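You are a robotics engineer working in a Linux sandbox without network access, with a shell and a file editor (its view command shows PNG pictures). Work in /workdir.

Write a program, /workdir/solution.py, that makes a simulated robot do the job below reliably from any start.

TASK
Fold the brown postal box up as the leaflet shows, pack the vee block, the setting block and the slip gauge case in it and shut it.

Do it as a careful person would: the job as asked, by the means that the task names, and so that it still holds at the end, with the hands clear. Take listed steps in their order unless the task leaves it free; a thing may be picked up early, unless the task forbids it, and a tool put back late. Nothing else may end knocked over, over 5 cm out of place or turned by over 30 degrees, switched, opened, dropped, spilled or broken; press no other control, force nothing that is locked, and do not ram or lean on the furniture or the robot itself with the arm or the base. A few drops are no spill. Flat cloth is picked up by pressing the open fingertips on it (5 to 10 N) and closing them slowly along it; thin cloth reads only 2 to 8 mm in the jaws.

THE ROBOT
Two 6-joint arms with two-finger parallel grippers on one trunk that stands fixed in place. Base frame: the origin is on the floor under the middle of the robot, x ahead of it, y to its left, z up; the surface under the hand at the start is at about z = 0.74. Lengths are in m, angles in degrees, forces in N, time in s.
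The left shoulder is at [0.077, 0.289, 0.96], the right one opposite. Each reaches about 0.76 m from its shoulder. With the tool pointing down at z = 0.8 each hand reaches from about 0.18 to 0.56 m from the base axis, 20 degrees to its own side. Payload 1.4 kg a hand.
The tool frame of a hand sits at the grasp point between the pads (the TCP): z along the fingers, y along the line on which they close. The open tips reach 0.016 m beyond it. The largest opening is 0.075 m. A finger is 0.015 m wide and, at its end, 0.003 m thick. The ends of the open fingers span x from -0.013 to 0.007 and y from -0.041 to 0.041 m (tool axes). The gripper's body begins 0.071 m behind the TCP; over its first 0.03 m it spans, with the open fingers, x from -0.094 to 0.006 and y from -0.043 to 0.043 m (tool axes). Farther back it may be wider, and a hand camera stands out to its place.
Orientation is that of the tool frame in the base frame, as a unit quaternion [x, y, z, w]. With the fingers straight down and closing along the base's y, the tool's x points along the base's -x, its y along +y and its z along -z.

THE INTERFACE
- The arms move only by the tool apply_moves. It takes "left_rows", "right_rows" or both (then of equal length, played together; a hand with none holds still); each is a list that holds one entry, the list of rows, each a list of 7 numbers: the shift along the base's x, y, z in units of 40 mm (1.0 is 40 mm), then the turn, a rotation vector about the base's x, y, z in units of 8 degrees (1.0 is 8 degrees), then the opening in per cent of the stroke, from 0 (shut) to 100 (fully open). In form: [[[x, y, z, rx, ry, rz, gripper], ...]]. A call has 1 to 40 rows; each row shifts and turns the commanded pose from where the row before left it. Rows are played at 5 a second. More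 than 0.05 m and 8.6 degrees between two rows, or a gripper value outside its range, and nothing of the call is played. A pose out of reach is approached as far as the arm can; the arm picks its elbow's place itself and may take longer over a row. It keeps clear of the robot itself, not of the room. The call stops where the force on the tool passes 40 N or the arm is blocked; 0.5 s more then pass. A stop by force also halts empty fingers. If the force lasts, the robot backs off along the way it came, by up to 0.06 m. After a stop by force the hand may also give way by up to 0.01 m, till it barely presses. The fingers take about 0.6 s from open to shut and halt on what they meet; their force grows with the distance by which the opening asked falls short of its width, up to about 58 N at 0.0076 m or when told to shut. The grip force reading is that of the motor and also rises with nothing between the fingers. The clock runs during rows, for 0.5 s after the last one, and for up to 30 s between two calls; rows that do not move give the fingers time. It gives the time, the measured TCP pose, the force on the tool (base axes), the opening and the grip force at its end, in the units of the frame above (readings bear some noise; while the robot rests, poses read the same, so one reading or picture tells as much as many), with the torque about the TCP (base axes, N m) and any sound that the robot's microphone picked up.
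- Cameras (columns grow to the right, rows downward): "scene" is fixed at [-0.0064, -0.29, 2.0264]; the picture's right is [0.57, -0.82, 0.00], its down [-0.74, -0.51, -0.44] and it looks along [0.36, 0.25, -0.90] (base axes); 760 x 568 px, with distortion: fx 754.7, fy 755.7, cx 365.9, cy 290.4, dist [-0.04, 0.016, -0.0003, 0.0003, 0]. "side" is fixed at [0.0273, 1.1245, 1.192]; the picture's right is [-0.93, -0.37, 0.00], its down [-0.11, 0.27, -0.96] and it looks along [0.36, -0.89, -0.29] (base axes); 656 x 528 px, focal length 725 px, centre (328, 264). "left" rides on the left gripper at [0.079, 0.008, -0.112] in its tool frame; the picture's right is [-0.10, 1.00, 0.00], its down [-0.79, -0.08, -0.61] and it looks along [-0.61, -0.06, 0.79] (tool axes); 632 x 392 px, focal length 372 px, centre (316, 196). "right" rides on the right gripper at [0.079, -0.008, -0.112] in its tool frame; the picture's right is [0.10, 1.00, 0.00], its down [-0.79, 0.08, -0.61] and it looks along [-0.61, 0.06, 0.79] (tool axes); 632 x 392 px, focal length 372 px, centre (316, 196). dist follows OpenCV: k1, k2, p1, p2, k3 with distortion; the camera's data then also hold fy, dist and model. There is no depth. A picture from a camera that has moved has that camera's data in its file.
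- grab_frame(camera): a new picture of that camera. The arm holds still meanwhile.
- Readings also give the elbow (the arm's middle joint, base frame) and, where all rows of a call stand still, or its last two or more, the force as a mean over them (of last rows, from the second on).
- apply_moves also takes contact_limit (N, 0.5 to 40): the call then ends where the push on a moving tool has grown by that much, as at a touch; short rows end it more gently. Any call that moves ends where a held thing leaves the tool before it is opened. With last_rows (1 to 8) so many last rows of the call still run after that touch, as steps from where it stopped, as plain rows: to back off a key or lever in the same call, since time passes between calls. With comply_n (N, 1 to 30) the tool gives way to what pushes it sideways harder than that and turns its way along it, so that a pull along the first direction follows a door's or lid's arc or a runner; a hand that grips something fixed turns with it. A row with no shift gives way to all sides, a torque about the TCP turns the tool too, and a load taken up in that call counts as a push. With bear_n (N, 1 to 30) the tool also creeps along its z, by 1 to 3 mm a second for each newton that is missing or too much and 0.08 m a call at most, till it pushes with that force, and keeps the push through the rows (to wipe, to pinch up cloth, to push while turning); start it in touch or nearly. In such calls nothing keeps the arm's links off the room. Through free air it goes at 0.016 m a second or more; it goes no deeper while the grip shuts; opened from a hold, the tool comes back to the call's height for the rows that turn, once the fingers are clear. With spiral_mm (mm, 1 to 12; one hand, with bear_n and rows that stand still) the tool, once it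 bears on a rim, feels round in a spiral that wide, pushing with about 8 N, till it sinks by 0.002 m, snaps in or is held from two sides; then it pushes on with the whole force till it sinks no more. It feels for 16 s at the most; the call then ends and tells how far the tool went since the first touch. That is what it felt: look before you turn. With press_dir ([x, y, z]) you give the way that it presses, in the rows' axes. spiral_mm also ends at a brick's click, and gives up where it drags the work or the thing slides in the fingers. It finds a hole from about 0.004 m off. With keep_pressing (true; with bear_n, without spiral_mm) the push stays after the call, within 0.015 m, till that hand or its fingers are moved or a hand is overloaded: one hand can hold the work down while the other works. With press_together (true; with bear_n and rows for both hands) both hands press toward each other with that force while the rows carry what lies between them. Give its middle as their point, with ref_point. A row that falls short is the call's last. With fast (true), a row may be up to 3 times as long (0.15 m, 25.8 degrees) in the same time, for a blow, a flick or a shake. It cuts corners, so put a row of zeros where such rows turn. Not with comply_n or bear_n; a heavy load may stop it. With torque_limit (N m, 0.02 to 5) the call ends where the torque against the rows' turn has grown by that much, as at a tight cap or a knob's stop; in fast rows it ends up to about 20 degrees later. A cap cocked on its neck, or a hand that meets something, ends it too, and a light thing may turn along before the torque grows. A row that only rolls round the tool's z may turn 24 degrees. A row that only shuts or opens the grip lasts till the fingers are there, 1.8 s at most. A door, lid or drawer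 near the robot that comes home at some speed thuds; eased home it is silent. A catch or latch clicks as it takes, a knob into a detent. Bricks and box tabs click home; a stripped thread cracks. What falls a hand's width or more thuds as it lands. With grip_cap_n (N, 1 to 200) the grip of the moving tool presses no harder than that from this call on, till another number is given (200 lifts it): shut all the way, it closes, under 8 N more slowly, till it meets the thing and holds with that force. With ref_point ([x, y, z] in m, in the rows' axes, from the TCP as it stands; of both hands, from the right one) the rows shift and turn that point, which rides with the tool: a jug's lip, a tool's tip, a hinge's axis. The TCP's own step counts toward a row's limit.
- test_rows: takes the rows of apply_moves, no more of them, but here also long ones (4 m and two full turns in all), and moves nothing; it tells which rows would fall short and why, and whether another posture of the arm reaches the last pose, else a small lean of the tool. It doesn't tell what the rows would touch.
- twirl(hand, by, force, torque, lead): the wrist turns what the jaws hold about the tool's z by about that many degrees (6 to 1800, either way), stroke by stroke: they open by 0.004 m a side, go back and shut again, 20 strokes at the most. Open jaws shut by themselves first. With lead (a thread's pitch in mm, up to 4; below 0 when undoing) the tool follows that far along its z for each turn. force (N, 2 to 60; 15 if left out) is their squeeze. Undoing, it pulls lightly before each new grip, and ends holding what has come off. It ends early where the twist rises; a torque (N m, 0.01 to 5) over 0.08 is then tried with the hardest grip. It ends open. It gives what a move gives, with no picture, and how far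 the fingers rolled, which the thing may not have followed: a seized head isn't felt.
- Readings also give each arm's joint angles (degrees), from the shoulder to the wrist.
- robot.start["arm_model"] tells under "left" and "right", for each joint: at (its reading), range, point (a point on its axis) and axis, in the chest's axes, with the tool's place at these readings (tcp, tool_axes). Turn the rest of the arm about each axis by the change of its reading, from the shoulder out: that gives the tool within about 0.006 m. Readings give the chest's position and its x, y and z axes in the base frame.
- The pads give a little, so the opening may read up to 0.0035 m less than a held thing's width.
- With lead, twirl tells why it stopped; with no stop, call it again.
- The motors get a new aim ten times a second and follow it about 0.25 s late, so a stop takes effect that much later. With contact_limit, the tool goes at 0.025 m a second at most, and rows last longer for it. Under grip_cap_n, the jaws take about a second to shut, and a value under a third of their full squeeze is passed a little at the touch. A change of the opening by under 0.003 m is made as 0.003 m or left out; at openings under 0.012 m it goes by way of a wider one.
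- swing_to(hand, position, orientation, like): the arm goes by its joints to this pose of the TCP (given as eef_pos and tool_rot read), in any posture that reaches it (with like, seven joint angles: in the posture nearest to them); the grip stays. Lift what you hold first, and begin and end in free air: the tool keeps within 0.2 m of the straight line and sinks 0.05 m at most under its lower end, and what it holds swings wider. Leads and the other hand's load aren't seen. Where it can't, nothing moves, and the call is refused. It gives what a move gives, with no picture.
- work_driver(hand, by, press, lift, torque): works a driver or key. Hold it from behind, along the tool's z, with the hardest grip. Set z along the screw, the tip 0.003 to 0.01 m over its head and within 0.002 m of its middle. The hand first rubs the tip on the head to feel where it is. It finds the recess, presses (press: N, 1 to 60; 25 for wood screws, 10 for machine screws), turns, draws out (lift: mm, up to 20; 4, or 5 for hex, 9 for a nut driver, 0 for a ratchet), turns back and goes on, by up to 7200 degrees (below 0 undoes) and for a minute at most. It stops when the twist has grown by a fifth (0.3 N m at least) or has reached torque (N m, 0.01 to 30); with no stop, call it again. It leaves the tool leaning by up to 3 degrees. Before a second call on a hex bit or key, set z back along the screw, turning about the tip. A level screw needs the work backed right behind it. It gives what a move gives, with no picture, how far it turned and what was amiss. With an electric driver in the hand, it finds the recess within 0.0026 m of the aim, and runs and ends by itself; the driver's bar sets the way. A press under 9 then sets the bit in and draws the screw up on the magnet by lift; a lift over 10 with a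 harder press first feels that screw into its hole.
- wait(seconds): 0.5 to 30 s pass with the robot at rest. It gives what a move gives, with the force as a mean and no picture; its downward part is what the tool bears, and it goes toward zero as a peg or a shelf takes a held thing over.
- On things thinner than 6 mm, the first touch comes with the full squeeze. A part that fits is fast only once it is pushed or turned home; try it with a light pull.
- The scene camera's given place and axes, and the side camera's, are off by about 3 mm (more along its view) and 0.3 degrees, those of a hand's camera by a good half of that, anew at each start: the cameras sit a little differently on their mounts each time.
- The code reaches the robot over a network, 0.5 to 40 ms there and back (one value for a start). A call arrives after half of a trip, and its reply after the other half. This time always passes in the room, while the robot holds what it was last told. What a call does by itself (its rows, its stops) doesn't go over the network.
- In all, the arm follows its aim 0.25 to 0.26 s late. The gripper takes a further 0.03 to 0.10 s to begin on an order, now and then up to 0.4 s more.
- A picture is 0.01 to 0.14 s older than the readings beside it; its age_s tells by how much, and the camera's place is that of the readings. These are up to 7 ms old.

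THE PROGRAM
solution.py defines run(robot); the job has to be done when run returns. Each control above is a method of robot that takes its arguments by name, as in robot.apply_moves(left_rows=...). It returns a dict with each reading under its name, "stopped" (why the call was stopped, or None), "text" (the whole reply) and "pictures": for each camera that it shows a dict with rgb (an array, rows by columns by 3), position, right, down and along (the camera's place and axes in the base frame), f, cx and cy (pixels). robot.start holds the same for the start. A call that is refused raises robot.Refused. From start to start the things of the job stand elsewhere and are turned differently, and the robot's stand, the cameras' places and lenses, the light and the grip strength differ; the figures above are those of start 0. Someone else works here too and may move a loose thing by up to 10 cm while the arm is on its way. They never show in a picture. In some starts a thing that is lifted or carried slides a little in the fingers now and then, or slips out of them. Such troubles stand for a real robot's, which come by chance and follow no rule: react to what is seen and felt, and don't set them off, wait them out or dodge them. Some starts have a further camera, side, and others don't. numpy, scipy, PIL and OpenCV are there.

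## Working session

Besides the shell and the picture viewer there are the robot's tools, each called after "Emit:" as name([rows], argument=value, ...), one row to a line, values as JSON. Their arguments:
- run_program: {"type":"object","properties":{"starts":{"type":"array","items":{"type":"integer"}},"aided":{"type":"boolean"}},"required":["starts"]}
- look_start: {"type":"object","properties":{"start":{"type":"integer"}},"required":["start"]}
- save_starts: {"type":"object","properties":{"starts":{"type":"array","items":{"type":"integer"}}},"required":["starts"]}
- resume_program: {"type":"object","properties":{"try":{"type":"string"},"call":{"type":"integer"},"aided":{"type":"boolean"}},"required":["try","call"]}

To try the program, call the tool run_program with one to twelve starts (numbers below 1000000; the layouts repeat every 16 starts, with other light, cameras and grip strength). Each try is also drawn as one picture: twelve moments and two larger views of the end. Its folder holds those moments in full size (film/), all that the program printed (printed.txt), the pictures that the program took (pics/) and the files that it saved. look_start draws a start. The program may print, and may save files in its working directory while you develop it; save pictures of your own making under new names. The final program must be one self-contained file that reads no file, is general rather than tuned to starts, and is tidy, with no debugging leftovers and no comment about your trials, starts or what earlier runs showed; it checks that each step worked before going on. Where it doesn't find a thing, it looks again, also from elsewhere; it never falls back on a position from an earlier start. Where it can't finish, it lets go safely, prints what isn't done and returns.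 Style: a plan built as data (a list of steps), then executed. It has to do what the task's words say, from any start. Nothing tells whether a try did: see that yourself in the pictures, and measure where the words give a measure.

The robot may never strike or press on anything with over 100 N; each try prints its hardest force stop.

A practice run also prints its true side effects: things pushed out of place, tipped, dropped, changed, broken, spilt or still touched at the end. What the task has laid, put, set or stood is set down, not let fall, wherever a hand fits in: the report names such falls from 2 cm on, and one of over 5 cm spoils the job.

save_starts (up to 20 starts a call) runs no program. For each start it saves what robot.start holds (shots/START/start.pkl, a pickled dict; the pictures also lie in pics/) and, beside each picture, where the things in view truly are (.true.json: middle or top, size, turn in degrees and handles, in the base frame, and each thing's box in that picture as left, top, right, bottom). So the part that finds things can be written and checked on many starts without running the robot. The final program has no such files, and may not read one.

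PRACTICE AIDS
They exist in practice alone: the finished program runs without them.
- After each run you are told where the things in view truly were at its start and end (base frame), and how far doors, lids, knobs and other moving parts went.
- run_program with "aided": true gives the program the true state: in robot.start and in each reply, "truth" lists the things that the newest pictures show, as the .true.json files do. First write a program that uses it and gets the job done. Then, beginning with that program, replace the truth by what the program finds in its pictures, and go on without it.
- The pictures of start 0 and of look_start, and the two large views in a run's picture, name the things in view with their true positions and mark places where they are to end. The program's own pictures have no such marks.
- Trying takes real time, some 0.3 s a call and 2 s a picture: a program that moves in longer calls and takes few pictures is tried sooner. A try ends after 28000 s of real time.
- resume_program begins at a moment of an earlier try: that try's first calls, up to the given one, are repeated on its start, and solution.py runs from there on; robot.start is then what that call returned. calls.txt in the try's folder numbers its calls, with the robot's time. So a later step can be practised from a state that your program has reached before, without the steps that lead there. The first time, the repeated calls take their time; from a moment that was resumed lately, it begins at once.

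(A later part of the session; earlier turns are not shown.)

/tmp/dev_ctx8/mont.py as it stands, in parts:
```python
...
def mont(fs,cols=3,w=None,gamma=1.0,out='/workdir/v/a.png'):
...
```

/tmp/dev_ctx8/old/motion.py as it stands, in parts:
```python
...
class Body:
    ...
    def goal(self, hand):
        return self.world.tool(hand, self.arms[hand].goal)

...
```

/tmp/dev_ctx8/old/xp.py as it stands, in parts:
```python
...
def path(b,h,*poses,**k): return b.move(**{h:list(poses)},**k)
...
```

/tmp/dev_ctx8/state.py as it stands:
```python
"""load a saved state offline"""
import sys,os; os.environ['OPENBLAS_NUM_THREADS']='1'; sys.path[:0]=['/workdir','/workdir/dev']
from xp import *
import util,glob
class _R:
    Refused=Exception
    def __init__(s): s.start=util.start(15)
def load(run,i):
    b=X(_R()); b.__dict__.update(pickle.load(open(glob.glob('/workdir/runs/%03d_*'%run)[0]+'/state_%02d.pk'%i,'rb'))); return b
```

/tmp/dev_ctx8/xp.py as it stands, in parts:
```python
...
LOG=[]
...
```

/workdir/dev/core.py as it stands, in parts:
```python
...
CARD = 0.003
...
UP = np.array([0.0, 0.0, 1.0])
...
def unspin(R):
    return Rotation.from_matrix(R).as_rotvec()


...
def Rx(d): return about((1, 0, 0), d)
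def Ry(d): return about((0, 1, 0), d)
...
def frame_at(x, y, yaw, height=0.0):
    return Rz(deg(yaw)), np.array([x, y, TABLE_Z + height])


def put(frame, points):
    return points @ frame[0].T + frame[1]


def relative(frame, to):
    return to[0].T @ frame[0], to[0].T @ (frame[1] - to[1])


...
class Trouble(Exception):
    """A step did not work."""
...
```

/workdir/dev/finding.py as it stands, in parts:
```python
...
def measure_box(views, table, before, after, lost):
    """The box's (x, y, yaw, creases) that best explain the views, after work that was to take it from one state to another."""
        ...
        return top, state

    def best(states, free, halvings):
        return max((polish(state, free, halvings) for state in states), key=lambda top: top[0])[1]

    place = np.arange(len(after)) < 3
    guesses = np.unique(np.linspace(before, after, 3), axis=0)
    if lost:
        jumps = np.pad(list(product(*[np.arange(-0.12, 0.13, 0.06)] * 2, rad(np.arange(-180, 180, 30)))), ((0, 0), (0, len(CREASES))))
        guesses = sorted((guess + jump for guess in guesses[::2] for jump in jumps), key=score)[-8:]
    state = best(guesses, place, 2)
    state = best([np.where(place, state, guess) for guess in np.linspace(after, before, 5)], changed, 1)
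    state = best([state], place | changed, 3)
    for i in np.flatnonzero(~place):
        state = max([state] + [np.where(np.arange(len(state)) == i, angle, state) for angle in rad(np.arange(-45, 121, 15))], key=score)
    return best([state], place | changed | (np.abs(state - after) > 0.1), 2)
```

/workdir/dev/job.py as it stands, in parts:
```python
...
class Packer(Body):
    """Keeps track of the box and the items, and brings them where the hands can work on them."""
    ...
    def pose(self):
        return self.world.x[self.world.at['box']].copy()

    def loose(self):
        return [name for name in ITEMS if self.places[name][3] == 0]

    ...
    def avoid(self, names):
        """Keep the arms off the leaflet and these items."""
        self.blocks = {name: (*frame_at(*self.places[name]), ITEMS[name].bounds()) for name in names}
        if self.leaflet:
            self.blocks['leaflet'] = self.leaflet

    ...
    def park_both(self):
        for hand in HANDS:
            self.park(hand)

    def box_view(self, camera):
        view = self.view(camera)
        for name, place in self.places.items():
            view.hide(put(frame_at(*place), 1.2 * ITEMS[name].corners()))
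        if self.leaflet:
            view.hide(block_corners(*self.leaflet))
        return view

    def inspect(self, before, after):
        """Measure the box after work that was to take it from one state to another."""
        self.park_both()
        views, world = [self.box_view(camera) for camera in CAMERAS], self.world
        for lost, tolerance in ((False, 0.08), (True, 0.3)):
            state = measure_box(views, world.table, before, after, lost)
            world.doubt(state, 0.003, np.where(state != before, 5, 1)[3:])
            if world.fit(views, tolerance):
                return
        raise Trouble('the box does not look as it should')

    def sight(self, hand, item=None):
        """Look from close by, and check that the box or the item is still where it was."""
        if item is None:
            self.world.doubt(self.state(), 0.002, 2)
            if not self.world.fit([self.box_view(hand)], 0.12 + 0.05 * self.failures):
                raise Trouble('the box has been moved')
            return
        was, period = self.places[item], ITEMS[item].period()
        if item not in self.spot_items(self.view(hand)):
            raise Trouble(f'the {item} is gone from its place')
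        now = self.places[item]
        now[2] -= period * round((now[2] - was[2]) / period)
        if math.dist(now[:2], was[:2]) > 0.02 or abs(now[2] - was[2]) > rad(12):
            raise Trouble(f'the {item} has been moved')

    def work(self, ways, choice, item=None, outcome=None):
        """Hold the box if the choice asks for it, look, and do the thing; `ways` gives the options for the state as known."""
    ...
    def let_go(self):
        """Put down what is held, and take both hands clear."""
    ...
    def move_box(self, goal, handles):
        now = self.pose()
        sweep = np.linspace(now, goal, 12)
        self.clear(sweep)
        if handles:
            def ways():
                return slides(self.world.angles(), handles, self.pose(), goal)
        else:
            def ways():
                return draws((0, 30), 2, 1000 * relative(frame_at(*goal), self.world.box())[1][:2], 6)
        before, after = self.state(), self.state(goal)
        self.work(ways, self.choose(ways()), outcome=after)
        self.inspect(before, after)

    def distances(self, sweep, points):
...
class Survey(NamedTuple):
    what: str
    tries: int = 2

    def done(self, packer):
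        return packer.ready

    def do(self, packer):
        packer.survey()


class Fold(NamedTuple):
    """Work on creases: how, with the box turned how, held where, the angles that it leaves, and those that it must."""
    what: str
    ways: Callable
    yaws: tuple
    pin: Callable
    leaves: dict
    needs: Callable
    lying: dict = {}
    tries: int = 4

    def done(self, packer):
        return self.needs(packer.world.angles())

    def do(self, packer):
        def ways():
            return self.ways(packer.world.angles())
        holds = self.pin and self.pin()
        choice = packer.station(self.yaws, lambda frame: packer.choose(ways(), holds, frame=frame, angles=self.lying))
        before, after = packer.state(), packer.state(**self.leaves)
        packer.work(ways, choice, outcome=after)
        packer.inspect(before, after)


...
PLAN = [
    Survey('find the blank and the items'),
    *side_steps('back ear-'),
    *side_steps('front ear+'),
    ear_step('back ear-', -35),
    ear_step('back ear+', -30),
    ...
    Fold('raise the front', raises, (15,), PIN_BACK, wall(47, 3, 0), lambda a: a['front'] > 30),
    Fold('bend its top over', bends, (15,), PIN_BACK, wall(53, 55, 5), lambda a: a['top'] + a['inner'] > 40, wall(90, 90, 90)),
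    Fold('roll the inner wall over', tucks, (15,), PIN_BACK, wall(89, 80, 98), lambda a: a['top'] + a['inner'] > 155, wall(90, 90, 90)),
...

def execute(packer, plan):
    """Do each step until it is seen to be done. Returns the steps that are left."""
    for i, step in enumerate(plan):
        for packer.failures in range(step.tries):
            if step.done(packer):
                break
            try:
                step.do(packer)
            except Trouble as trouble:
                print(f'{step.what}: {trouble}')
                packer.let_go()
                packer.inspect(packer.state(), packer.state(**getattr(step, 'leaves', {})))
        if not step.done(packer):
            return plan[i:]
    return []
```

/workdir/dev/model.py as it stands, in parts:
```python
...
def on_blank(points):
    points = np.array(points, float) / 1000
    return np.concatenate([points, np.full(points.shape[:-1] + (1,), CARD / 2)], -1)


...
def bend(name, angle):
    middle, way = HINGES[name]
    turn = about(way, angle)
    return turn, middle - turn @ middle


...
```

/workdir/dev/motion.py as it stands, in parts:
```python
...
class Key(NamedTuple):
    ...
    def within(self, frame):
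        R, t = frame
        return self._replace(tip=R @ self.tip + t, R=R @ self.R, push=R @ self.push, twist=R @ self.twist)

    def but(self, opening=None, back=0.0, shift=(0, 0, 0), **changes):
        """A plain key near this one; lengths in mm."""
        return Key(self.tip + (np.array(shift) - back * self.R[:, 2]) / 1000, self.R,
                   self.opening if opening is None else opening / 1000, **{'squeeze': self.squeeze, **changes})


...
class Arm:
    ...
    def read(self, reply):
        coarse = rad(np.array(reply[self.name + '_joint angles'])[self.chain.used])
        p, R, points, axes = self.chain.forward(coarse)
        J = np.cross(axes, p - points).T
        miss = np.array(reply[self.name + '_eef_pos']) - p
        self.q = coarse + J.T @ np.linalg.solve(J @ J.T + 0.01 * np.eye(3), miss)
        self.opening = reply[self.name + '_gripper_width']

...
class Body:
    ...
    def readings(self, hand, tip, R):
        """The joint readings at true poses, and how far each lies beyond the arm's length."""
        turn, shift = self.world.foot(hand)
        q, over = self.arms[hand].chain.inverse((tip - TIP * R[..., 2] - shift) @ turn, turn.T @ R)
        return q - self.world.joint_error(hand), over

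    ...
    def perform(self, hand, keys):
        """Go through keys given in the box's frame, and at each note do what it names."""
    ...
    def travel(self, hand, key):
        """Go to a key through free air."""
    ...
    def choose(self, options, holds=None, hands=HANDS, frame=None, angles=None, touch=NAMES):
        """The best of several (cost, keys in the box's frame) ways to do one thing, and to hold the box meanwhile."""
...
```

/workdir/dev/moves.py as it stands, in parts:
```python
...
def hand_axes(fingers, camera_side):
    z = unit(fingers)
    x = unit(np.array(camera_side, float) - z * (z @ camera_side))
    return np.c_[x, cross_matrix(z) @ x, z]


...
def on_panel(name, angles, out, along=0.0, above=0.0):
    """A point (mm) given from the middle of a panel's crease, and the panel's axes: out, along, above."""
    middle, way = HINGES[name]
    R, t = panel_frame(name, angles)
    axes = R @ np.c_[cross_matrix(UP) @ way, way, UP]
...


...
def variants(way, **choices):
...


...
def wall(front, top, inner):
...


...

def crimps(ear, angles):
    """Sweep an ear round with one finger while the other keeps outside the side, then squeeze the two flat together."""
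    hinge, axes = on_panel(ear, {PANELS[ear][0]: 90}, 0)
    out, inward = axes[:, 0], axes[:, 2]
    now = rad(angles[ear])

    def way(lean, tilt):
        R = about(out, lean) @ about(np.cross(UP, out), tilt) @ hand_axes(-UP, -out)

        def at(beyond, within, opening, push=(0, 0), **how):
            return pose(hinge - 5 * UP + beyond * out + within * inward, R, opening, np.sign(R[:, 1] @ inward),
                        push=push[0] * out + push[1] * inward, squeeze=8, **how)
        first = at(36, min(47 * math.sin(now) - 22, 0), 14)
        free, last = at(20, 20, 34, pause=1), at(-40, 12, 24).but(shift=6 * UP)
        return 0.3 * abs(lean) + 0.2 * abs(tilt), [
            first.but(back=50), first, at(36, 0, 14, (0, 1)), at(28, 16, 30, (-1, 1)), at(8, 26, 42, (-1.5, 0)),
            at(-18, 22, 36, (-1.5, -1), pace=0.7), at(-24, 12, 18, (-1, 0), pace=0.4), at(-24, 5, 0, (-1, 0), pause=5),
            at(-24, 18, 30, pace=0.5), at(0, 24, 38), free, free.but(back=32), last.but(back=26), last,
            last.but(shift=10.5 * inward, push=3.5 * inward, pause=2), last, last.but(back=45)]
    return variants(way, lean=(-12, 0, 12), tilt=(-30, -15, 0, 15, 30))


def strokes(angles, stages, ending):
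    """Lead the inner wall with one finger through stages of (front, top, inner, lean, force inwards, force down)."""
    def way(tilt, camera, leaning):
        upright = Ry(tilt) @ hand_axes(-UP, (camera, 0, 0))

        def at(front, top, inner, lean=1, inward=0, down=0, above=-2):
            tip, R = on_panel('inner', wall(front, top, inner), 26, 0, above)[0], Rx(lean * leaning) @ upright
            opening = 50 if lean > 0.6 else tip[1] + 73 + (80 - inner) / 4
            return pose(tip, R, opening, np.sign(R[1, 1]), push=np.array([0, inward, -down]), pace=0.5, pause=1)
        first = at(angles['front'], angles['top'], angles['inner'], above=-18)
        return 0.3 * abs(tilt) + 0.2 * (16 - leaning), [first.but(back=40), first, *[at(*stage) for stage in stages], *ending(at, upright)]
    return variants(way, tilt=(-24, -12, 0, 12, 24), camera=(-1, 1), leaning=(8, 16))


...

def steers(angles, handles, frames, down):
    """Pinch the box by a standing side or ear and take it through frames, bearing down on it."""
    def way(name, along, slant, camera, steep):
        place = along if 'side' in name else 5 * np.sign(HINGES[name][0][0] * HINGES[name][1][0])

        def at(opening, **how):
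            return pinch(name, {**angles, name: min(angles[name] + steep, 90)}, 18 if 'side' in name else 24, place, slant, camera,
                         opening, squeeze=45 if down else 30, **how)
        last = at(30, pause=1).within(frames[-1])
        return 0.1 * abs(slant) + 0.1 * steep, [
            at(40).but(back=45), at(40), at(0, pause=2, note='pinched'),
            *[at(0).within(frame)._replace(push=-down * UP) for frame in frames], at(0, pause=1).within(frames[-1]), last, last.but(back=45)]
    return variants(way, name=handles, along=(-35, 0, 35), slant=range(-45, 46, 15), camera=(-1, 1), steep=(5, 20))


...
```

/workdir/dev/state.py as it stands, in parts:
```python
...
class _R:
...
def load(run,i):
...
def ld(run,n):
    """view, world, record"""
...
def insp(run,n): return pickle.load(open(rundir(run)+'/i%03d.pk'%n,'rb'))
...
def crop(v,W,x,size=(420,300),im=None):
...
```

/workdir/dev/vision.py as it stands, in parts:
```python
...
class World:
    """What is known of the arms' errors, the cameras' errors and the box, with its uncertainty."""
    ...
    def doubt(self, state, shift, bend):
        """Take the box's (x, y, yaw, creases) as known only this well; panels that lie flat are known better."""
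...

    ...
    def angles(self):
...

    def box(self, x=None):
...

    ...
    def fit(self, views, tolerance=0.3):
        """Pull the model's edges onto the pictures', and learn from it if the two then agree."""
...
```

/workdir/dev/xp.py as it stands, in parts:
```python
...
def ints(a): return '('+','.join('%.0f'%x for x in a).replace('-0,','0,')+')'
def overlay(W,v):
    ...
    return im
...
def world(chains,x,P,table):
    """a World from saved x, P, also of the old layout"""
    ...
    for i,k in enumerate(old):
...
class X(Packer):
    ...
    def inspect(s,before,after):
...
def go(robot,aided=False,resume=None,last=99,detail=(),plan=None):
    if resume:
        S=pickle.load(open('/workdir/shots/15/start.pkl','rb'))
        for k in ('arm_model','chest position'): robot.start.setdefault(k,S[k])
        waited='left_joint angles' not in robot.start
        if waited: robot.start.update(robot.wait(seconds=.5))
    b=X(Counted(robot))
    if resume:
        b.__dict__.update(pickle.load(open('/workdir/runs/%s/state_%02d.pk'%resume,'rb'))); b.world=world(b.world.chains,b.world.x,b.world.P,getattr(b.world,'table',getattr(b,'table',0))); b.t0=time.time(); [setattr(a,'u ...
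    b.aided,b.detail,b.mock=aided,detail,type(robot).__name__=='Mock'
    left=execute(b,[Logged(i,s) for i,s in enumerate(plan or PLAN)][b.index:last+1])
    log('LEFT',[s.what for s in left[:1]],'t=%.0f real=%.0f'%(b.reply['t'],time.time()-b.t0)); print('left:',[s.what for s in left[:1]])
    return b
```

```bash
cd /workdir; python3 - <<'E'
s=open('dev/moves.py').read()
a=s.index("def strokes"); b=s.index("def steers")
s=s[:a]+'''def strokes(angles, stages, leanings, ending):
    """Lead the inner wall with one finger, while the other keeps outside the front, through stages of
    (front, top, inner, share of the lean, that finger's distance from the front, force inwards, force down)."""
    def way(tilt, camera, leaning):
        upright = Ry(tilt) @ hand_axes(-UP, (camera, 0, 0))

        def at(front, top, inner, lean=1, slack=None, inward=0, down=0, above=-2):
            tip, R = on_panel('inner', wall(front, top, inner), 25, 0, above)[0], Rx(lean * leaning) @ upright
            foot, axes = on_panel('front', {'front': front}, 0, 0, -1.5)
            opening = 50 if slack is None else (tip - foot) @ axes[:, 2] / abs(R[:, 1] @ axes[:, 2]) + slack
            return pose(tip, R, opening, np.sign(R[1, 1]), push=np.array([0, inward, -down]), pace=0.5, pause=1)
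        first = at(angles['front'], angles['top'], angles['inner'], above=-18)
        return 0.3 * abs(tilt) + 0.3 * (leanings[0] - leaning), [first.but(back=40), first, *[at(*stage) for stage in stages], *ending(at, upright)]
    return variants(way, tilt=(-24, -12, 0, 12, 24), camera=(-1, 1), leaning=leanings)


def bends(angles):
    """Stand the front up and bend its top over onto the ears."""
    return strokes(angles, [(*creases, 1, None, *push) for creases, push in (
        ((70, 8, 5), (2, 0)), ((90, 16, 12), (5, 1)), ((90, 32, 19), (5, 3)), ((90, 45, 27), (2, 5.5)), ((88, 80, 20), (-1.5, 9)),
        ((88, 90, 25), (-2, 14)), ((88, 90, 25), (-2, 14)), ((80, 75, 10), (0, 2)))], (16, 8),
        lambda at, R: [at(60, 57, 2, above=-20), at(60, 57, 2, above=-20).but(back=40)])


def tucks(angles):
    """Catch the front between the fingers and stand it up, roll the inner wall down over the ears, and squeeze it home."""
    def ending(at, R):
        home = pose((0, -68.2, 20), R, 0, squeeze=13)
        return [home.but(14, pace=0.25, pause=2, squeeze=40), home.but(pause=5, squeeze=40), home.but(push=-10 * UP, pace=0.5, pause=2),
                home.but(back=-6, push=-20 * UP, pace=0.5, pause=2), home.but(12, back=-6, push=-12 * UP, pause=2),
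                home.but(30, back=-6, pause=1), home.but(30, back=50)]
    front, inner = max(angles['front'] + 8, 64), angles['inner'] + 10
    top = max(180 - front - inner, angles['top'] + 5)
    return strokes(angles, [(front, top, inner, 1, 16, 0.5, 3), (front, top, inner, 1, 1, 2, 3), (77, top + 2, inner, 0.75, 1, 4, 4),
                            (86, 76, inner + 2, 0.45, 1, 3, 6), (87, 84, max(inner, 44), 0.2, 4, -2, 9),
                            (87, 92, max(inner, 50), 0.1, 6, -4, 7), (90, 90, 70, 0, 2.5, -2, 6)], (36, 30, 24), ending)


'''+s[b:]
open('dev/moves.py','w').write(s)
s=open('dev/job.py').read()
s=s.replace("wall(53, 55, 5), lambda a: a['top'] + a['inner'] > 40","wall(50, 54, 24), lambda a: a['top'] + a['inner'] > 52")
open('dev/job.py','w').write(s)
E
cat > dev/sol.sh <<'E'
#!/bin/bash
cat > /workdir/solution.py <<F
import sys; sys.path[:0]=['/workdir/dev','/workdir']
from xp import *
def run(robot): go(robot, $1)
F
E
chmod +x dev/sol.sh; dev/sol.sh "resume=('087_start2',16), detail=('inner wall',)"
time python3 dev/mock.py 2 0
```

```text
left: []
left: []
2 moves 5 aside 0 4 tight [] | [] LEFT [] t=832 real=40
0 moves 5 aside 0 0 tight [] | [] LEFT [] t=757 real=38
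real	0m40.129s
user	1m13.291s
sys	0m3.589s
```

Emit:
resume_program(try="087_start2", call=284, aided=true)

```text
start 2: the program crashed; ended at 979 s after 150 calls; force stops 0; side effects: none; picture: runs/088_start2/film.png
truly, at the start (base frame, m): brown postal box middle [0.536, 0.079, 0.741], turned 134.0 degrees; vee block middle [0.641, -0.194, 0.752], turned 4.0 degrees; brown postal box inside top [0.535, 0.078, 0.743], turned 134.0 degrees; setting block middle [0.576, -0.113, 0.75], turned 121.0 degrees; slip gauge case middle [0.718, -0.002, 0.751], turned 96.0 degrees; brown postal box right back ear middle [0.402, 0.088, 0.741], turned to 0.0 degrees (shut 90.0, open 0.0); brown postal box lid flap middle [0.352, -0.101, 0.741], turned to -0.0 degrees (shut 90.0, open 0.0); brown postal box right lid wing middle [0.345, 0.019, 0.741], turned to 0.0 degrees (shut 90.0, open 0.0); brown postal box right side middle [0.466, 0.151, 0.741], turned to 0.0 degrees (shut 90.0, open 0.0); brown postal box lid middle [0.41, -0.044, 0.741], turned to -0.0 degrees (shut 90.0, open 0.0); brown postal box left lid wing middle [0.472, -0.111, 0.741], turned to 0.0 degrees (shut 90.0, open 0.0); brown postal box back wall middle [0.471, 0.016, 0.741], turned to -0.0 degrees (shut 90.0, open 0.0); brown postal box right front ear middle [0.532, 0.215, 0.741], turned to -0.0 degrees (shut 90.0, open 0.0); brown postal box left back ear middle [0.542, -0.056, 0.741], turned to 0.0 degrees (shut 90.0, open 0.0); brown postal box front wall middle [0.601, 0.142, 0.741], turned to -0.0 degrees (shut 90.0, open 0.0); brown postal box wall top middle [0.617, 0.158, 0.741], turned to -0.0 degrees (shut 90.0, open 0.0)
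truly, at the end (base frame, m): brown postal box middle [0.4, 0.128, 0.741], turned 15.0 degrees; vee block middle [0.641, -0.194, 0.752], turned 4.0 degrees; brown postal box inside top [0.4, 0.13, 0.743], turned 15.0 degrees; setting block middle [0.541, -0.194, 0.75], turned 134.0 degrees; slip gauge case middle [0.655, -0.106, 0.751], turned 91.0 degrees; brown postal box lid flap middle [0.346, 0.334, 0.849], turned to 65.9 degrees (shut 90.0, open 0.0); brown postal box left lid wing middle [0.286, 0.257, 0.812], turned to 88.2 degrees (shut 90.0, open 0.0); brown postal box lid middle [0.36, 0.282, 0.799], turned to -0.0 degrees (shut 90.0, open 0.0); brown postal box right lid wing middle [0.435, 0.296, 0.812], turned to 94.0 degrees (shut 90.0, open 0.0); brown postal box back wall middle [0.378, 0.213, 0.752], turned to 33.1 degrees (shut 90.0, open 0.0); brown postal box left back ear middle [0.325, 0.181, 0.76], turned to 84.6 degrees (shut 90.0, open 0.0); brown postal box right back ear middle [0.441, 0.212, 0.761], turned to 82.4 degrees (shut 90.0, open 0.0); brown postal box left side middle [0.321, 0.107, 0.761], turned to 90.1 degrees (shut 90.0, open 0.0); brown postal box right side middle [0.479, 0.149, 0.761], turned to 88.8 degrees (shut 90.0, open 0.0); brown postal box wall top middle [0.418, 0.062, 0.78], turned to 89.7 degrees (shut 90.0, open 0.0); brown postal box inner wall middle [0.417, 0.065, 0.761], turned to 89.2 degrees (shut 90.0, open 0.0)
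truly, parts that move: brown postal box right back ear turns from 90 (shut) to 0 (open) degrees: 0 at the start, -66.5 to 84.4 on the way, 82.4 at the end; brown postal box lid flap turns from 90 (shut) to 0 (open) degrees: -0 at the start, -1.4 to 66.9 on the way, 65.9 at the end; brown postal box right lid wing turns from 90 (shut) to 0 (open) degrees: 0 at the start, 0 to 172 on the way, 94 at the end; brown postal box right side turns from 90 (shut) to 0 (open) degrees: 0 at the start, 0 to 161 on the way, 88.8 at the end; brown postal box lid turns from 90 (shut) to 0 (open) degrees: -0 at the start, -0.3 to 10.7 on the way, -0 at the end; brown postal box left lid wing turns from 90 (shut) to 0 (open) degrees: 0 at the start, 0 to 171.5 on the way, 88.2 at the end; brown postal box back wall turns from 90 (shut) to 0 (open) degrees: -0 at the start, -0.2 to 87.7 on the way, 33.1 at the end; brown postal box right front ear turns from 90 (shut) to 0 (open) degrees: -0 at the start, -67.4 to 93.2 on the way, 89.5 at the end
Traceback (most recent call last):
  File "solution.py", line 3, in run
    def run(robot): go(robot, resume=('087_start2',16), detail=('inner wall',))
                    ~~^^^^^^^^^^^^^^^^^^^^^^^^^^^^^^^^^^^^^^^^^^^^^^^^^^^^^^^^^
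  File "/workdir/dev/xp.py", line 113, in go
    left=execute(b,[Logged(i,s) for i,s in enumerate(plan or PLAN)][b.index:last+1])
  File "/workdir/dev/job.py", line 431, in execute
    if step.done(packer):
       ~~~~~~~~~^^^^^^^^
  File "/workdir/dev/job.py", line 356, in done
    return packer.packed(self.name)
           ~~~~~~~~~~~~~^^^^^^^^^^^
TypeError: 'set' object is not callable
```

```bash
cd /workdir; cut -c1-150 runs/088*/log.txt | sed 's/ real=.*//; s/ merit [0-9]*//'
```

```text
16 roll the inner wall over  t=634.6 call=284
  Fold.do.ways right room 16 (joints 26) #6 (407,128,23)
   (-20,30,7) l d(-5,2,-2) F(1,0,1) g0 box(0,0,0) s-=90 s+=90 fe-=87 fe+=87 be-=85 be+=80 fr=50 tp=54 in=26
   (-20,30,3) l d(-6,4,-2) F(1,-1,-17) g0 box(-1,0,0) 
   (-8,-134,85) r d(-1,-1,-6) F(0,-1,1) g52 box(0,-1,-0) 
   (0,-111,53) r d(-2,0,-2) F(0,0,1) g52 box(0,-1,-0) 
   (0,-77,28) r d(-4,-3,-3) F(0,1,-3) g49 box(0,-1,-0) fe+=89 fr=64 tp=83 in=34
   (0,-71,32) r d(-4,6,-1) F(0,0,-2) g33 box(0,-1,-0) fr=72 tp=80
   (0,-64,29) r d(-5,6,-4) F(0,2,-3) g33 box(0,-1,-0) fe-=89 fr=84 tp=82
   (0,-60,30) r d(-6,5,-11) F(0,1,-3) g33 box(0,-1,-0) fr=91 tp=89 in=37
   (0,-62,26) r d(-10,-2,-24) F(-1,-3,-2) g33 box(0,-1,-0) tp=97 in=51
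   (0,-64,21) r d(-10,-3,-20) F(0,-5,-2) g31 box(0,-1,-0) fr=88 in=56
   (0,-65,17) r d(-10,2,-15) F(1,-4,-2) g23 box(0,-2,-0) in=61
   (0,-68,20) r d(-8,2,-14) F(1,-1,3) g15 box(0,-2,-0) tp=73 in=98
   (0,-68,20) r d(-8,0,-13) F(1,-1,3) g9 box(0,-2,-0) fr=90 tp=69 in=111
   (0,-68,20) r d(-10,0,-18) F(0,-1,-5) g9 box(0,-2,-0) 
   (1,-68,14) r d(-13,0,-15) F(0,-1,-16) g9 box(0,-2,-0) tp=72 in=108
   (1,-68,14) r d(-11,-2,-12) F(0,0,-9) g12 box(0,-2,-0) 
   (1,-68,14) r d(-1,0,-3) F(0,0,1) g30 box(0,-2,-0) tp=75 in=104
   (-10,-68,69) r d(-6,-2,-9) F(0,0,3) g30 box(0,-2,-0) 
   (-20,30,7) l d(-1,-1,1) F(0,0,-0) g0 box(0,-1,0) 
   (-20,30,53) l d(1,-2,3) F(0,0,-1) g0 box(0,-1,0) 
    => i105 box(0,0,-0) fr=89 tp=76 in=103 peak 22 | err tp+41 in-34
17 press its tabs home  t=684.3 call=314
  Fold.do.ways left room 21 (joints) #9 (407,128,23)
  TEXT heard: click, click
    => i109 box(0,-1,0) tp=90 in=89 peak 10
18 bend the back up  t=701.6 call=324
  Fold.do.ways left room 25 (joints) #124 (407,127,23)
    => i113 box(3,0,0) bk=20 peak 8
19 raise the back and the lid  t=720.5 call=332
  Fold.do.ways left room 18 (joints 22) #68 (410,128,23)
    => i117 box(1,2,-0) be+=84 bk=40 peak 21
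20 turn the wing- in  t=758.3 call=347
  Fold.do.ways left room 5 (joints 5) #89 (410,130,23)
    => i121 box(19,-2,8) w-=60 peak 20
21 turn the wing+ in  t=792.5 call=361
  move_box.ways left room 32 (box) #14 (429,135,31)
    => i126 box(1,0,0) peak 7
  Fold.do.ways left room 14 (joints 14) #74 (401,131,20)
    => i130 box(0,0,0) w+=60 peak 20 | err w++7
22 turn the flap in  t=843.3 call=384
  Fold.do.ways left room 20 (joints) #314 (401,131,21)
    => i134 box(13,20,3) bk=35 fl=66 peak 6 | err fl+6
23 crease the wing-  t=865.7 call=394
  Fold.do.ways left room 17 (joints) #5 (406,155,23)
    => i138 box(7,170,-181) w-=92 peak 22 | err fl+30
24 crease the wing+  t=893.7 call=405
  move_box.ways left room 2 (joints) #124 (345,313,-158)
    sight v142 corr (0,4,-0)
    => i143 box(3,166,-174) w-=88 peak 5 | err fl+29
  move_box.ways right room 10 (chest) #40 (262,80,-425)
    sight v147 corr (1,2,-3)
    => i148 box(1,-1,-1) peak 12 | err fl+27
  Fold.do.ways left room 7 (joints) #16 (401,129,-346)
    => i152 box(-1,-1,0) w+=94 peak 26
```

```bash
cd /workdir; sed -i "s/b.world=world(b.world.chains/b.__dict__.pop('packed',0); b.world=world(b.world.chains/" dev/xp.py; cat > dev/reinspect.py <<'E'
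import sys; sys.path.insert(0,'/workdir/dev')
from state import *
def again(run,n,show=True):
    I=insp(run,n); b=Packer(_R()); b.world=W=world(I['chains'],I['x'],I['P'],I['table']); b.leaflet,b.places=I['leaflet'],I['places']
    V={v.name:v for v in (ld(run,k)[0] for k in I['views'][:3])}
    for v in V.values(): W.aim(v)
    b.view=lambda c:V[c]; b.park_both=lambda:0
    fit=W.fit
    def logged(views,tol):
        s=W.x[:17].copy(); m=W.misfit; r=[]; W.misfit=lambda v:(r.append([m(v)]+[m([k]) for k in v]) or r[0][0]); ok=fit(views,tol); W.misfit=m
        if show: print('region',ints((s-I['true'])[:2]*1000),ints(deg(s-I['true'])[2:]),'misfit',*['%.3f'%x for x in r[0]],'\n  final',ints(deg(W.x[:17]-I['true'])[2:]))
        return ok
    W.fit=logged
    with suppress(Trouble): b.inspect(I['before'],I['after'])
    return I,W,V
from state import _R
if __name__=='__main__':
    ims=[]
    for run,n in eval(sys.argv[1]):
        I,W,V=again(run,n)
        for v in V.values(): im=overlay(W,v); im[v.clear<.5]//=2; ims.append(crop(v,W,I['true'],im=im))
        if len(sys.argv)>2:
            for v in V.values(): ims.append(crop(v,W,I['true'],im=np.uint8(255*np.dstack([v.table,v.card,1-v.clear]))))
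    mont(ims,3)
E
python3 dev/reinspect.py '[(88,138)]' m
```

```text
region (-8,44) (356,-26,-143,2,0,0,6,2,-12,-5,-7,3,0,66,5) misfit 0.213 0.317 0.129 0.797 
  final (356,-26,-143,2,0,0,6,2,-12,-5,-7,3,0,66,5)
region (-54,147) (180,0,-1,2,-4,1,33,2,0,-5,-7,3,0,6,2) misfit 0.045 0.043 0.028 0.217 
  final (179,0,-1,2,-7,1,30,3,1,-5,-7,3,0,6,-3)
```

View /workdir/v/a.png

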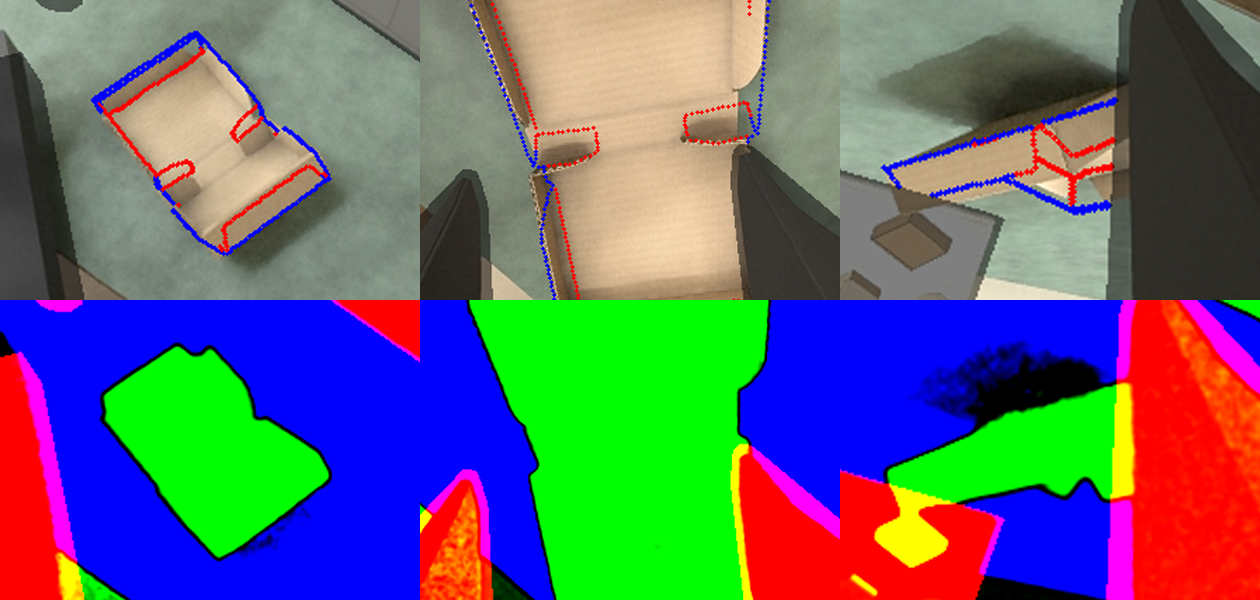

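```bash
cd /workdir; python3 - <<'E'
s=open('dev/finding.py').read()
s=s.replace("rad(np.arange(-180, 180, 30))","rad(np.arange(-60, 61, 20))")
open('dev/finding.py','w').write(s)
s=open('dev/moves.py').read()
s=s.replace("def crimps(",'''def levels(angles):
    """Press the tray back down when the box has come to rest on its lid."""
    def way(lean, yaw):
        keys = [pose(1000 * put(bend('back', -share * angles['back']), on_blank((0, 25))) + 4 * UP, Rx(-lean) @ Rz(yaw) @ DOWN, 0, pace=0.4)
                for share in (1.3, 0.8, 0.4, 0.1)]
        return 0.2 * abs(lean - 30), [keys[0].but(back=50), *keys, keys[-1].but(back=70)]
    return variants(way, lean=(20, 30, 40), yaw=range(0, 360, 45))


def crimps(''')
open('dev/moves.py','w').write(s)
s=open('dev/job.py').read()
a=s.index("    def inspect("); b=s.index("    def sight(")
s=s[:a]+'''    def measure(self, before, after, lost=False):
        self.park_both()
        views = [self.box_view(camera) for camera in CAMERAS]
        state = measure_box(views, self.world.table, before, after, lost)
        self.world.doubt(state, 0.003, np.where(state != before, 5, 1)[3:])
        if self.world.fit(views, 0.25 if lost else 0.08):
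            return True
        self.world.doubt(after, 0.003, 5)
        return False

    def inspect(self, before, after):
        """Measure the box after work that was to take it from one state to another."""
        if self.measure(before, after):
            return
        angles = self.world.angles()
        if 20 < angles['back'] < 70 and len(self.loose()) == len(ITEMS):
            with suppress(Trouble):
                choice = self.choose(levels(angles))
                keys = levels(angles)[choice.index][1]
                self.travel(choice.hand, keys[0].within(self.world.box()))
                self.perform(choice.hand, keys)
            if self.measure(before, after):
                return
        if not self.measure(before, after, lost=True):
            raise Trouble('the box does not look as it should')

'''+s[b:]
open('dev/job.py','w').write(s)
E
dev/sol.sh "resume=('088_start2',23)"
```

```text
(no output)
```

Emit:
resume_program(try="088_start2", call=394, aided=true)

```text
start 2: the program ran to its end; ended at 1143 s after 131 calls; force stops 0; side effects: none; picture: runs/089_start2/film.png
truly, at the start (base frame, m): brown postal box middle [0.536, 0.079, 0.741], turned 134.0 degrees; vee block middle [0.641, -0.194, 0.752], turned 4.0 degrees; brown postal box inside top [0.535, 0.078, 0.743], turned 134.0 degrees; setting block middle [0.576, -0.113, 0.75], turned 121.0 degrees; slip gauge case middle [0.718, -0.002, 0.751], turned 96.0 degrees; brown postal box right back ear middle [0.402, 0.088, 0.741], turned to 0.0 degrees (shut 90.0, open 0.0); brown postal box lid flap middle [0.352, -0.101, 0.741], turned to -0.0 degrees (shut 90.0, open 0.0); brown postal box right lid wing middle [0.345, 0.019, 0.741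], turned to 0.0 degrees (shut 90.0, open 0.0); brown postal box right side middle [0.466, 0.151, 0.741], turned to 0.0 degrees (shut 90.0, open 0.0); brown postal box lid middle [0.41, -0.044, 0.741], turned to -0.0 degrees (shut 90.0, open 0.0); brown postal box left lid wing middle [0.472, -0.111, 0.741], turned to 0.0 degrees (shut 90.0, open 0.0); brown postal box back wall middle [0.471, 0.016, 0.741], turned to -0.0 degrees (shut 90.0, open 0.0); brown postal box right front ear middle [0.532, 0.215, 0.741], turned to -0.0 degrees (shut 90.0, open 0.0); brown postal box left back ear middle [0.542, -0.056, 0.741], turned to 0.0 degrees (shut 90.0, open 0.0); brown postal box front wall middle [0.601, 0.142, 0.741], turned to -0.0 degrees (shut 90.0, open 0.0); brown postal box wall top middle [0.617, 0.158, 0.741], turned to -0.0 degrees (shut 90.0, open 0.0)
truly, at the end (base frame, m): brown postal box middle [0.4, 0.171, 0.741], turned -11.0 degrees; vee block middle [0.431, 0.149, 0.755], turned 78.0 degrees; brown postal box inside top [0.4, 0.173, 0.743], turned -11.0 degrees; setting block middle [0.364, 0.155, 0.753], turned 169.0 degrees; slip gauge case middle [0.414, 0.206, 0.754], turned -11.0 degrees; brown postal box left back ear middle [0.354, 0.25, 0.76], turned to 89.3 degrees (shut 90.0, open 0.0); brown postal box back wall middle [0.414, 0.243, 0.761], turned to 86.8 degrees (shut 90.0, open 0.0); brown postal box left lid wing middle [0.325, 0.191, 0.764], turned to 91.2 degrees (shut 90.0, open 0.0); brown postal box left side middle [0.32, 0.187, 0.761], turned to 90.2 degrees (shut 90.0, open 0.0); brown postal box lid middle [0.401, 0.178, 0.778], turned to 94.6 degrees (shut 90.0, open 0.0); brown postal box right back ear middle [0.472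, 0.227, 0.76], turned to 89.2 degrees (shut 90.0, open 0.0); brown postal box left front ear middle [0.33, 0.115, 0.76], turned to 89.5 degrees (shut 90.0, open 0.0); brown postal box right lid wing middle [0.476, 0.162, 0.764], turned to 91.6 degrees (shut 90.0, open 0.0); brown postal box wall top middle [0.387, 0.104, 0.779], turned to 89.7 degrees (shut 90.0, open 0.0); brown postal box lid flap middle [0.388, 0.112, 0.761], turned to 84.7 degrees (shut 90.0, open 0.0); brown postal box right side middle [0.48, 0.156, 0.761], turned to 89.6 degrees (shut 90.0, open 0.0)
truly, parts that move: brown postal box right back ear turns from 90 (shut) to 0 (open) degrees: 0 at the start, 0 to 89.2 on the way, 89.2 at the end; brown postal box lid flap turns from 90 (shut) to 0 (open) degrees: -0 at the start, -1.4 to 98.2 on the way, 84.7 at the end; brown postal box right lid wing turns from 90 (shut) to 0 (open) degrees: 0 at the start, 0 to 172 on the way, 91.6 at the end; brown postal box right side turns from 90 (shut) to 0 (open) degrees: 0 at the start, 0 to 90.4 on the way, 89.6 at the end; brown postal box lid turns from 90 (shut) to 0 (open) degrees: -0 at the start, -0.3 to 94.6 on the way, 94.6 at the end; brown postal box left lid wing turns from 90 (shut) to 0 (open) degrees: 0 at the start, 0 to 172 on the way, 91.2 at the end; brown postal box back wall turns from 90 (shut) to 0 (open) degrees: -0 at the start, -0 to 90.7 on the way, 86.8 at the end; brown postal box right front ear turns from 90 (shut) to 0 (open) degrees: -0 at the start, -0 to 89.9 on the way, 89.5 at the end
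left: []
```

```bash
cd /workdir; cat > dev/log.sh <<'E'
#!/bin/bash
# log.sh RUNGLOB [FROM [TO]]
awk -v a=${2:-0} -v b=${3:-99} '/^[0-9]+ /{p=($1>=a&&$1<=b)} p' /workdir/runs/$1*/log.txt | sed 's/ real=[0-9]*//; s/ merit [0-9]*//; s/Fold.do.ways //; s/  t=[0-9.]*//; s/(the readings.*//; s/; the commanded.*//' | grep -v 'TEXT stopped' | cut -c1-150
E
chmod +x dev/log.sh; dev/log.sh 089
```

```text
23 crease the wing- call=394
  left room 17 (joints) #5 (406,155,23)
    sight v137 corr (3,1,-0)
    => i138 box(1,0,1) w-=93 peak 22 | err w-+14
24 crease the wing+ call=414
  left room 6 (joints) #16 (407,155,24)
    => i145 box(-1,-2,0) w+=93 peak 28 | err w-+15
25 pack the vee block call=430
  set_aside.by_touch right vee block room 17 (joints) #187 (406,153,24)
    sight v152 corr (4,-4,-1)
25 pack the vee block call=439
  Pack.do.ways left vee block room 21 (box) #43 (406,153,24)
    sight v154 corr (4,-2,-2)
    => i155 box(0,0,0) peak 11 | err w-+15
    lies at (36,-16,-2) v158
26 pack the setting block call=458
  Pack.do.ways right setting block room 20 (box) #45 (406,153,24)
    sight v160 corr (5,-3,-1)
    => i161 box(0,1,0) peak 13 | err w-+15
    lies at (-33,-21,0) v164
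27 pack the slip gauge case call=479
  set_aside.by_touch right slip gauge case room 37 (joints) #190 (406,154,24)
    sight v166 corr (2,-3,2)
27 pack the slip gauge case call=489
  Pack.do.ways right slip gauge case room 9 (setting block) #24 (406,154,24)
    sight v168 corr (2,-7,-0)
    => i169 box(0,0,0) peak 12 | err w-+15
    lies at (8,40,0) v172
28 shut the lid call=507
  move_box.ways left room 14 (vee block) #96 (406,154,25)
    => i175 box(-1,-1,4) peak 8 | err w-+16
  left room 16 (joints) #9 (399,169,-10)
    => i179 box(1,2,-1) be-=89 be+=89 bk=87 lid=95 fl=85 peak 9 | err w-+17
LEFT [] t=1142
```

```bash
cd /workdir; python3 - <<'E'
s=open('dev/job.py').read()
a=s.index("def execute(")
s=s[:a]+'''def execute(packer, plan):
    """Do each step until it is seen to be done. Returns the steps that are left."""
    troubles = Trouble, packer.robot.Refused
    for i, step in enumerate(plan):
        for packer.failures in range(step.tries):
            if step.done(packer):
                break
            try:
                step.do(packer)
            except troubles as trouble:
                print(f'{step.what}: {trouble}')
                with suppress(*troubles):
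                    packer.let_go()
                    if packer.ready:
                        packer.inspect(packer.state(), packer.state(**step.leaves))
        if not step.done(packer):
            return plan[i:]
    return []


def run(robot):
    for step in execute(Packer(robot), PLAN):
        print('not done:', step.what)
'''
s=s.replace("    what: str\n    tries: int = 2\n","    what: str\n    leaves: dict = {}\n    tries: int = 3\n").replace("    yaws: tuple\n    tries: int = 8","    yaws: tuple\n    leaves: dict = {}\n    tries: int = 10").replace("    tries: int = 4","    tries: int = 7")
s=s.replace("""        self.work(ways, self.choose(ways()), outcome=after)
        self.inspect(before, after)
""","""        load = {name: relative(frame_at(*place), self.world.box()) for name, place in self.places.items() if place[3]}
        self.avoid(self.loose())
        self.work(ways, self.choose(ways()), outcome=after)
        for name, (R, t) in load.items():
            self.places[name] = np.r_[put(self.world.box(), t)[:2], goal[2] + unspin(R)[2], CARD]
        self.avoid(self.places)
        self.inspect(before, after)
""")
open('dev/job.py','w').write(s)
E
cat > dev/build.py <<'E'
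"""concatenate the modules into solution.py"""
import re,sys
out=['''"""Folds the postal box as its leaflet shows, packs the three items in it and shuts it."""''']
for m in 'core model vision shape finding motion moves job'.split():
    s=open(f'/workdir/dev/{m}.py').read()
    out.append(re.sub(r'^from \w+ import \*\n','',s).strip())
text=out[0]+'\n'+'\n\n\n'.join(out[1:])+'\n'
compile(text,'solution.py','exec')
open(sys.argv[1] if len(sys.argv)>1 else '/workdir/solution.py','w').write(text); print(text.count('\n'),'lines')
E
python3 dev/build.py /tmp/s.py; dev/sol.sh ""; python3 dev/mock.py 1 3
```

```text
2112 lines
left: []
left: []
1 moves 5 aside 3 0 tight [] | [] LEFT [] t=810 real=42
3 moves 5 aside 0 1 tight [] | [] LEFT [] t=776 real=29
```

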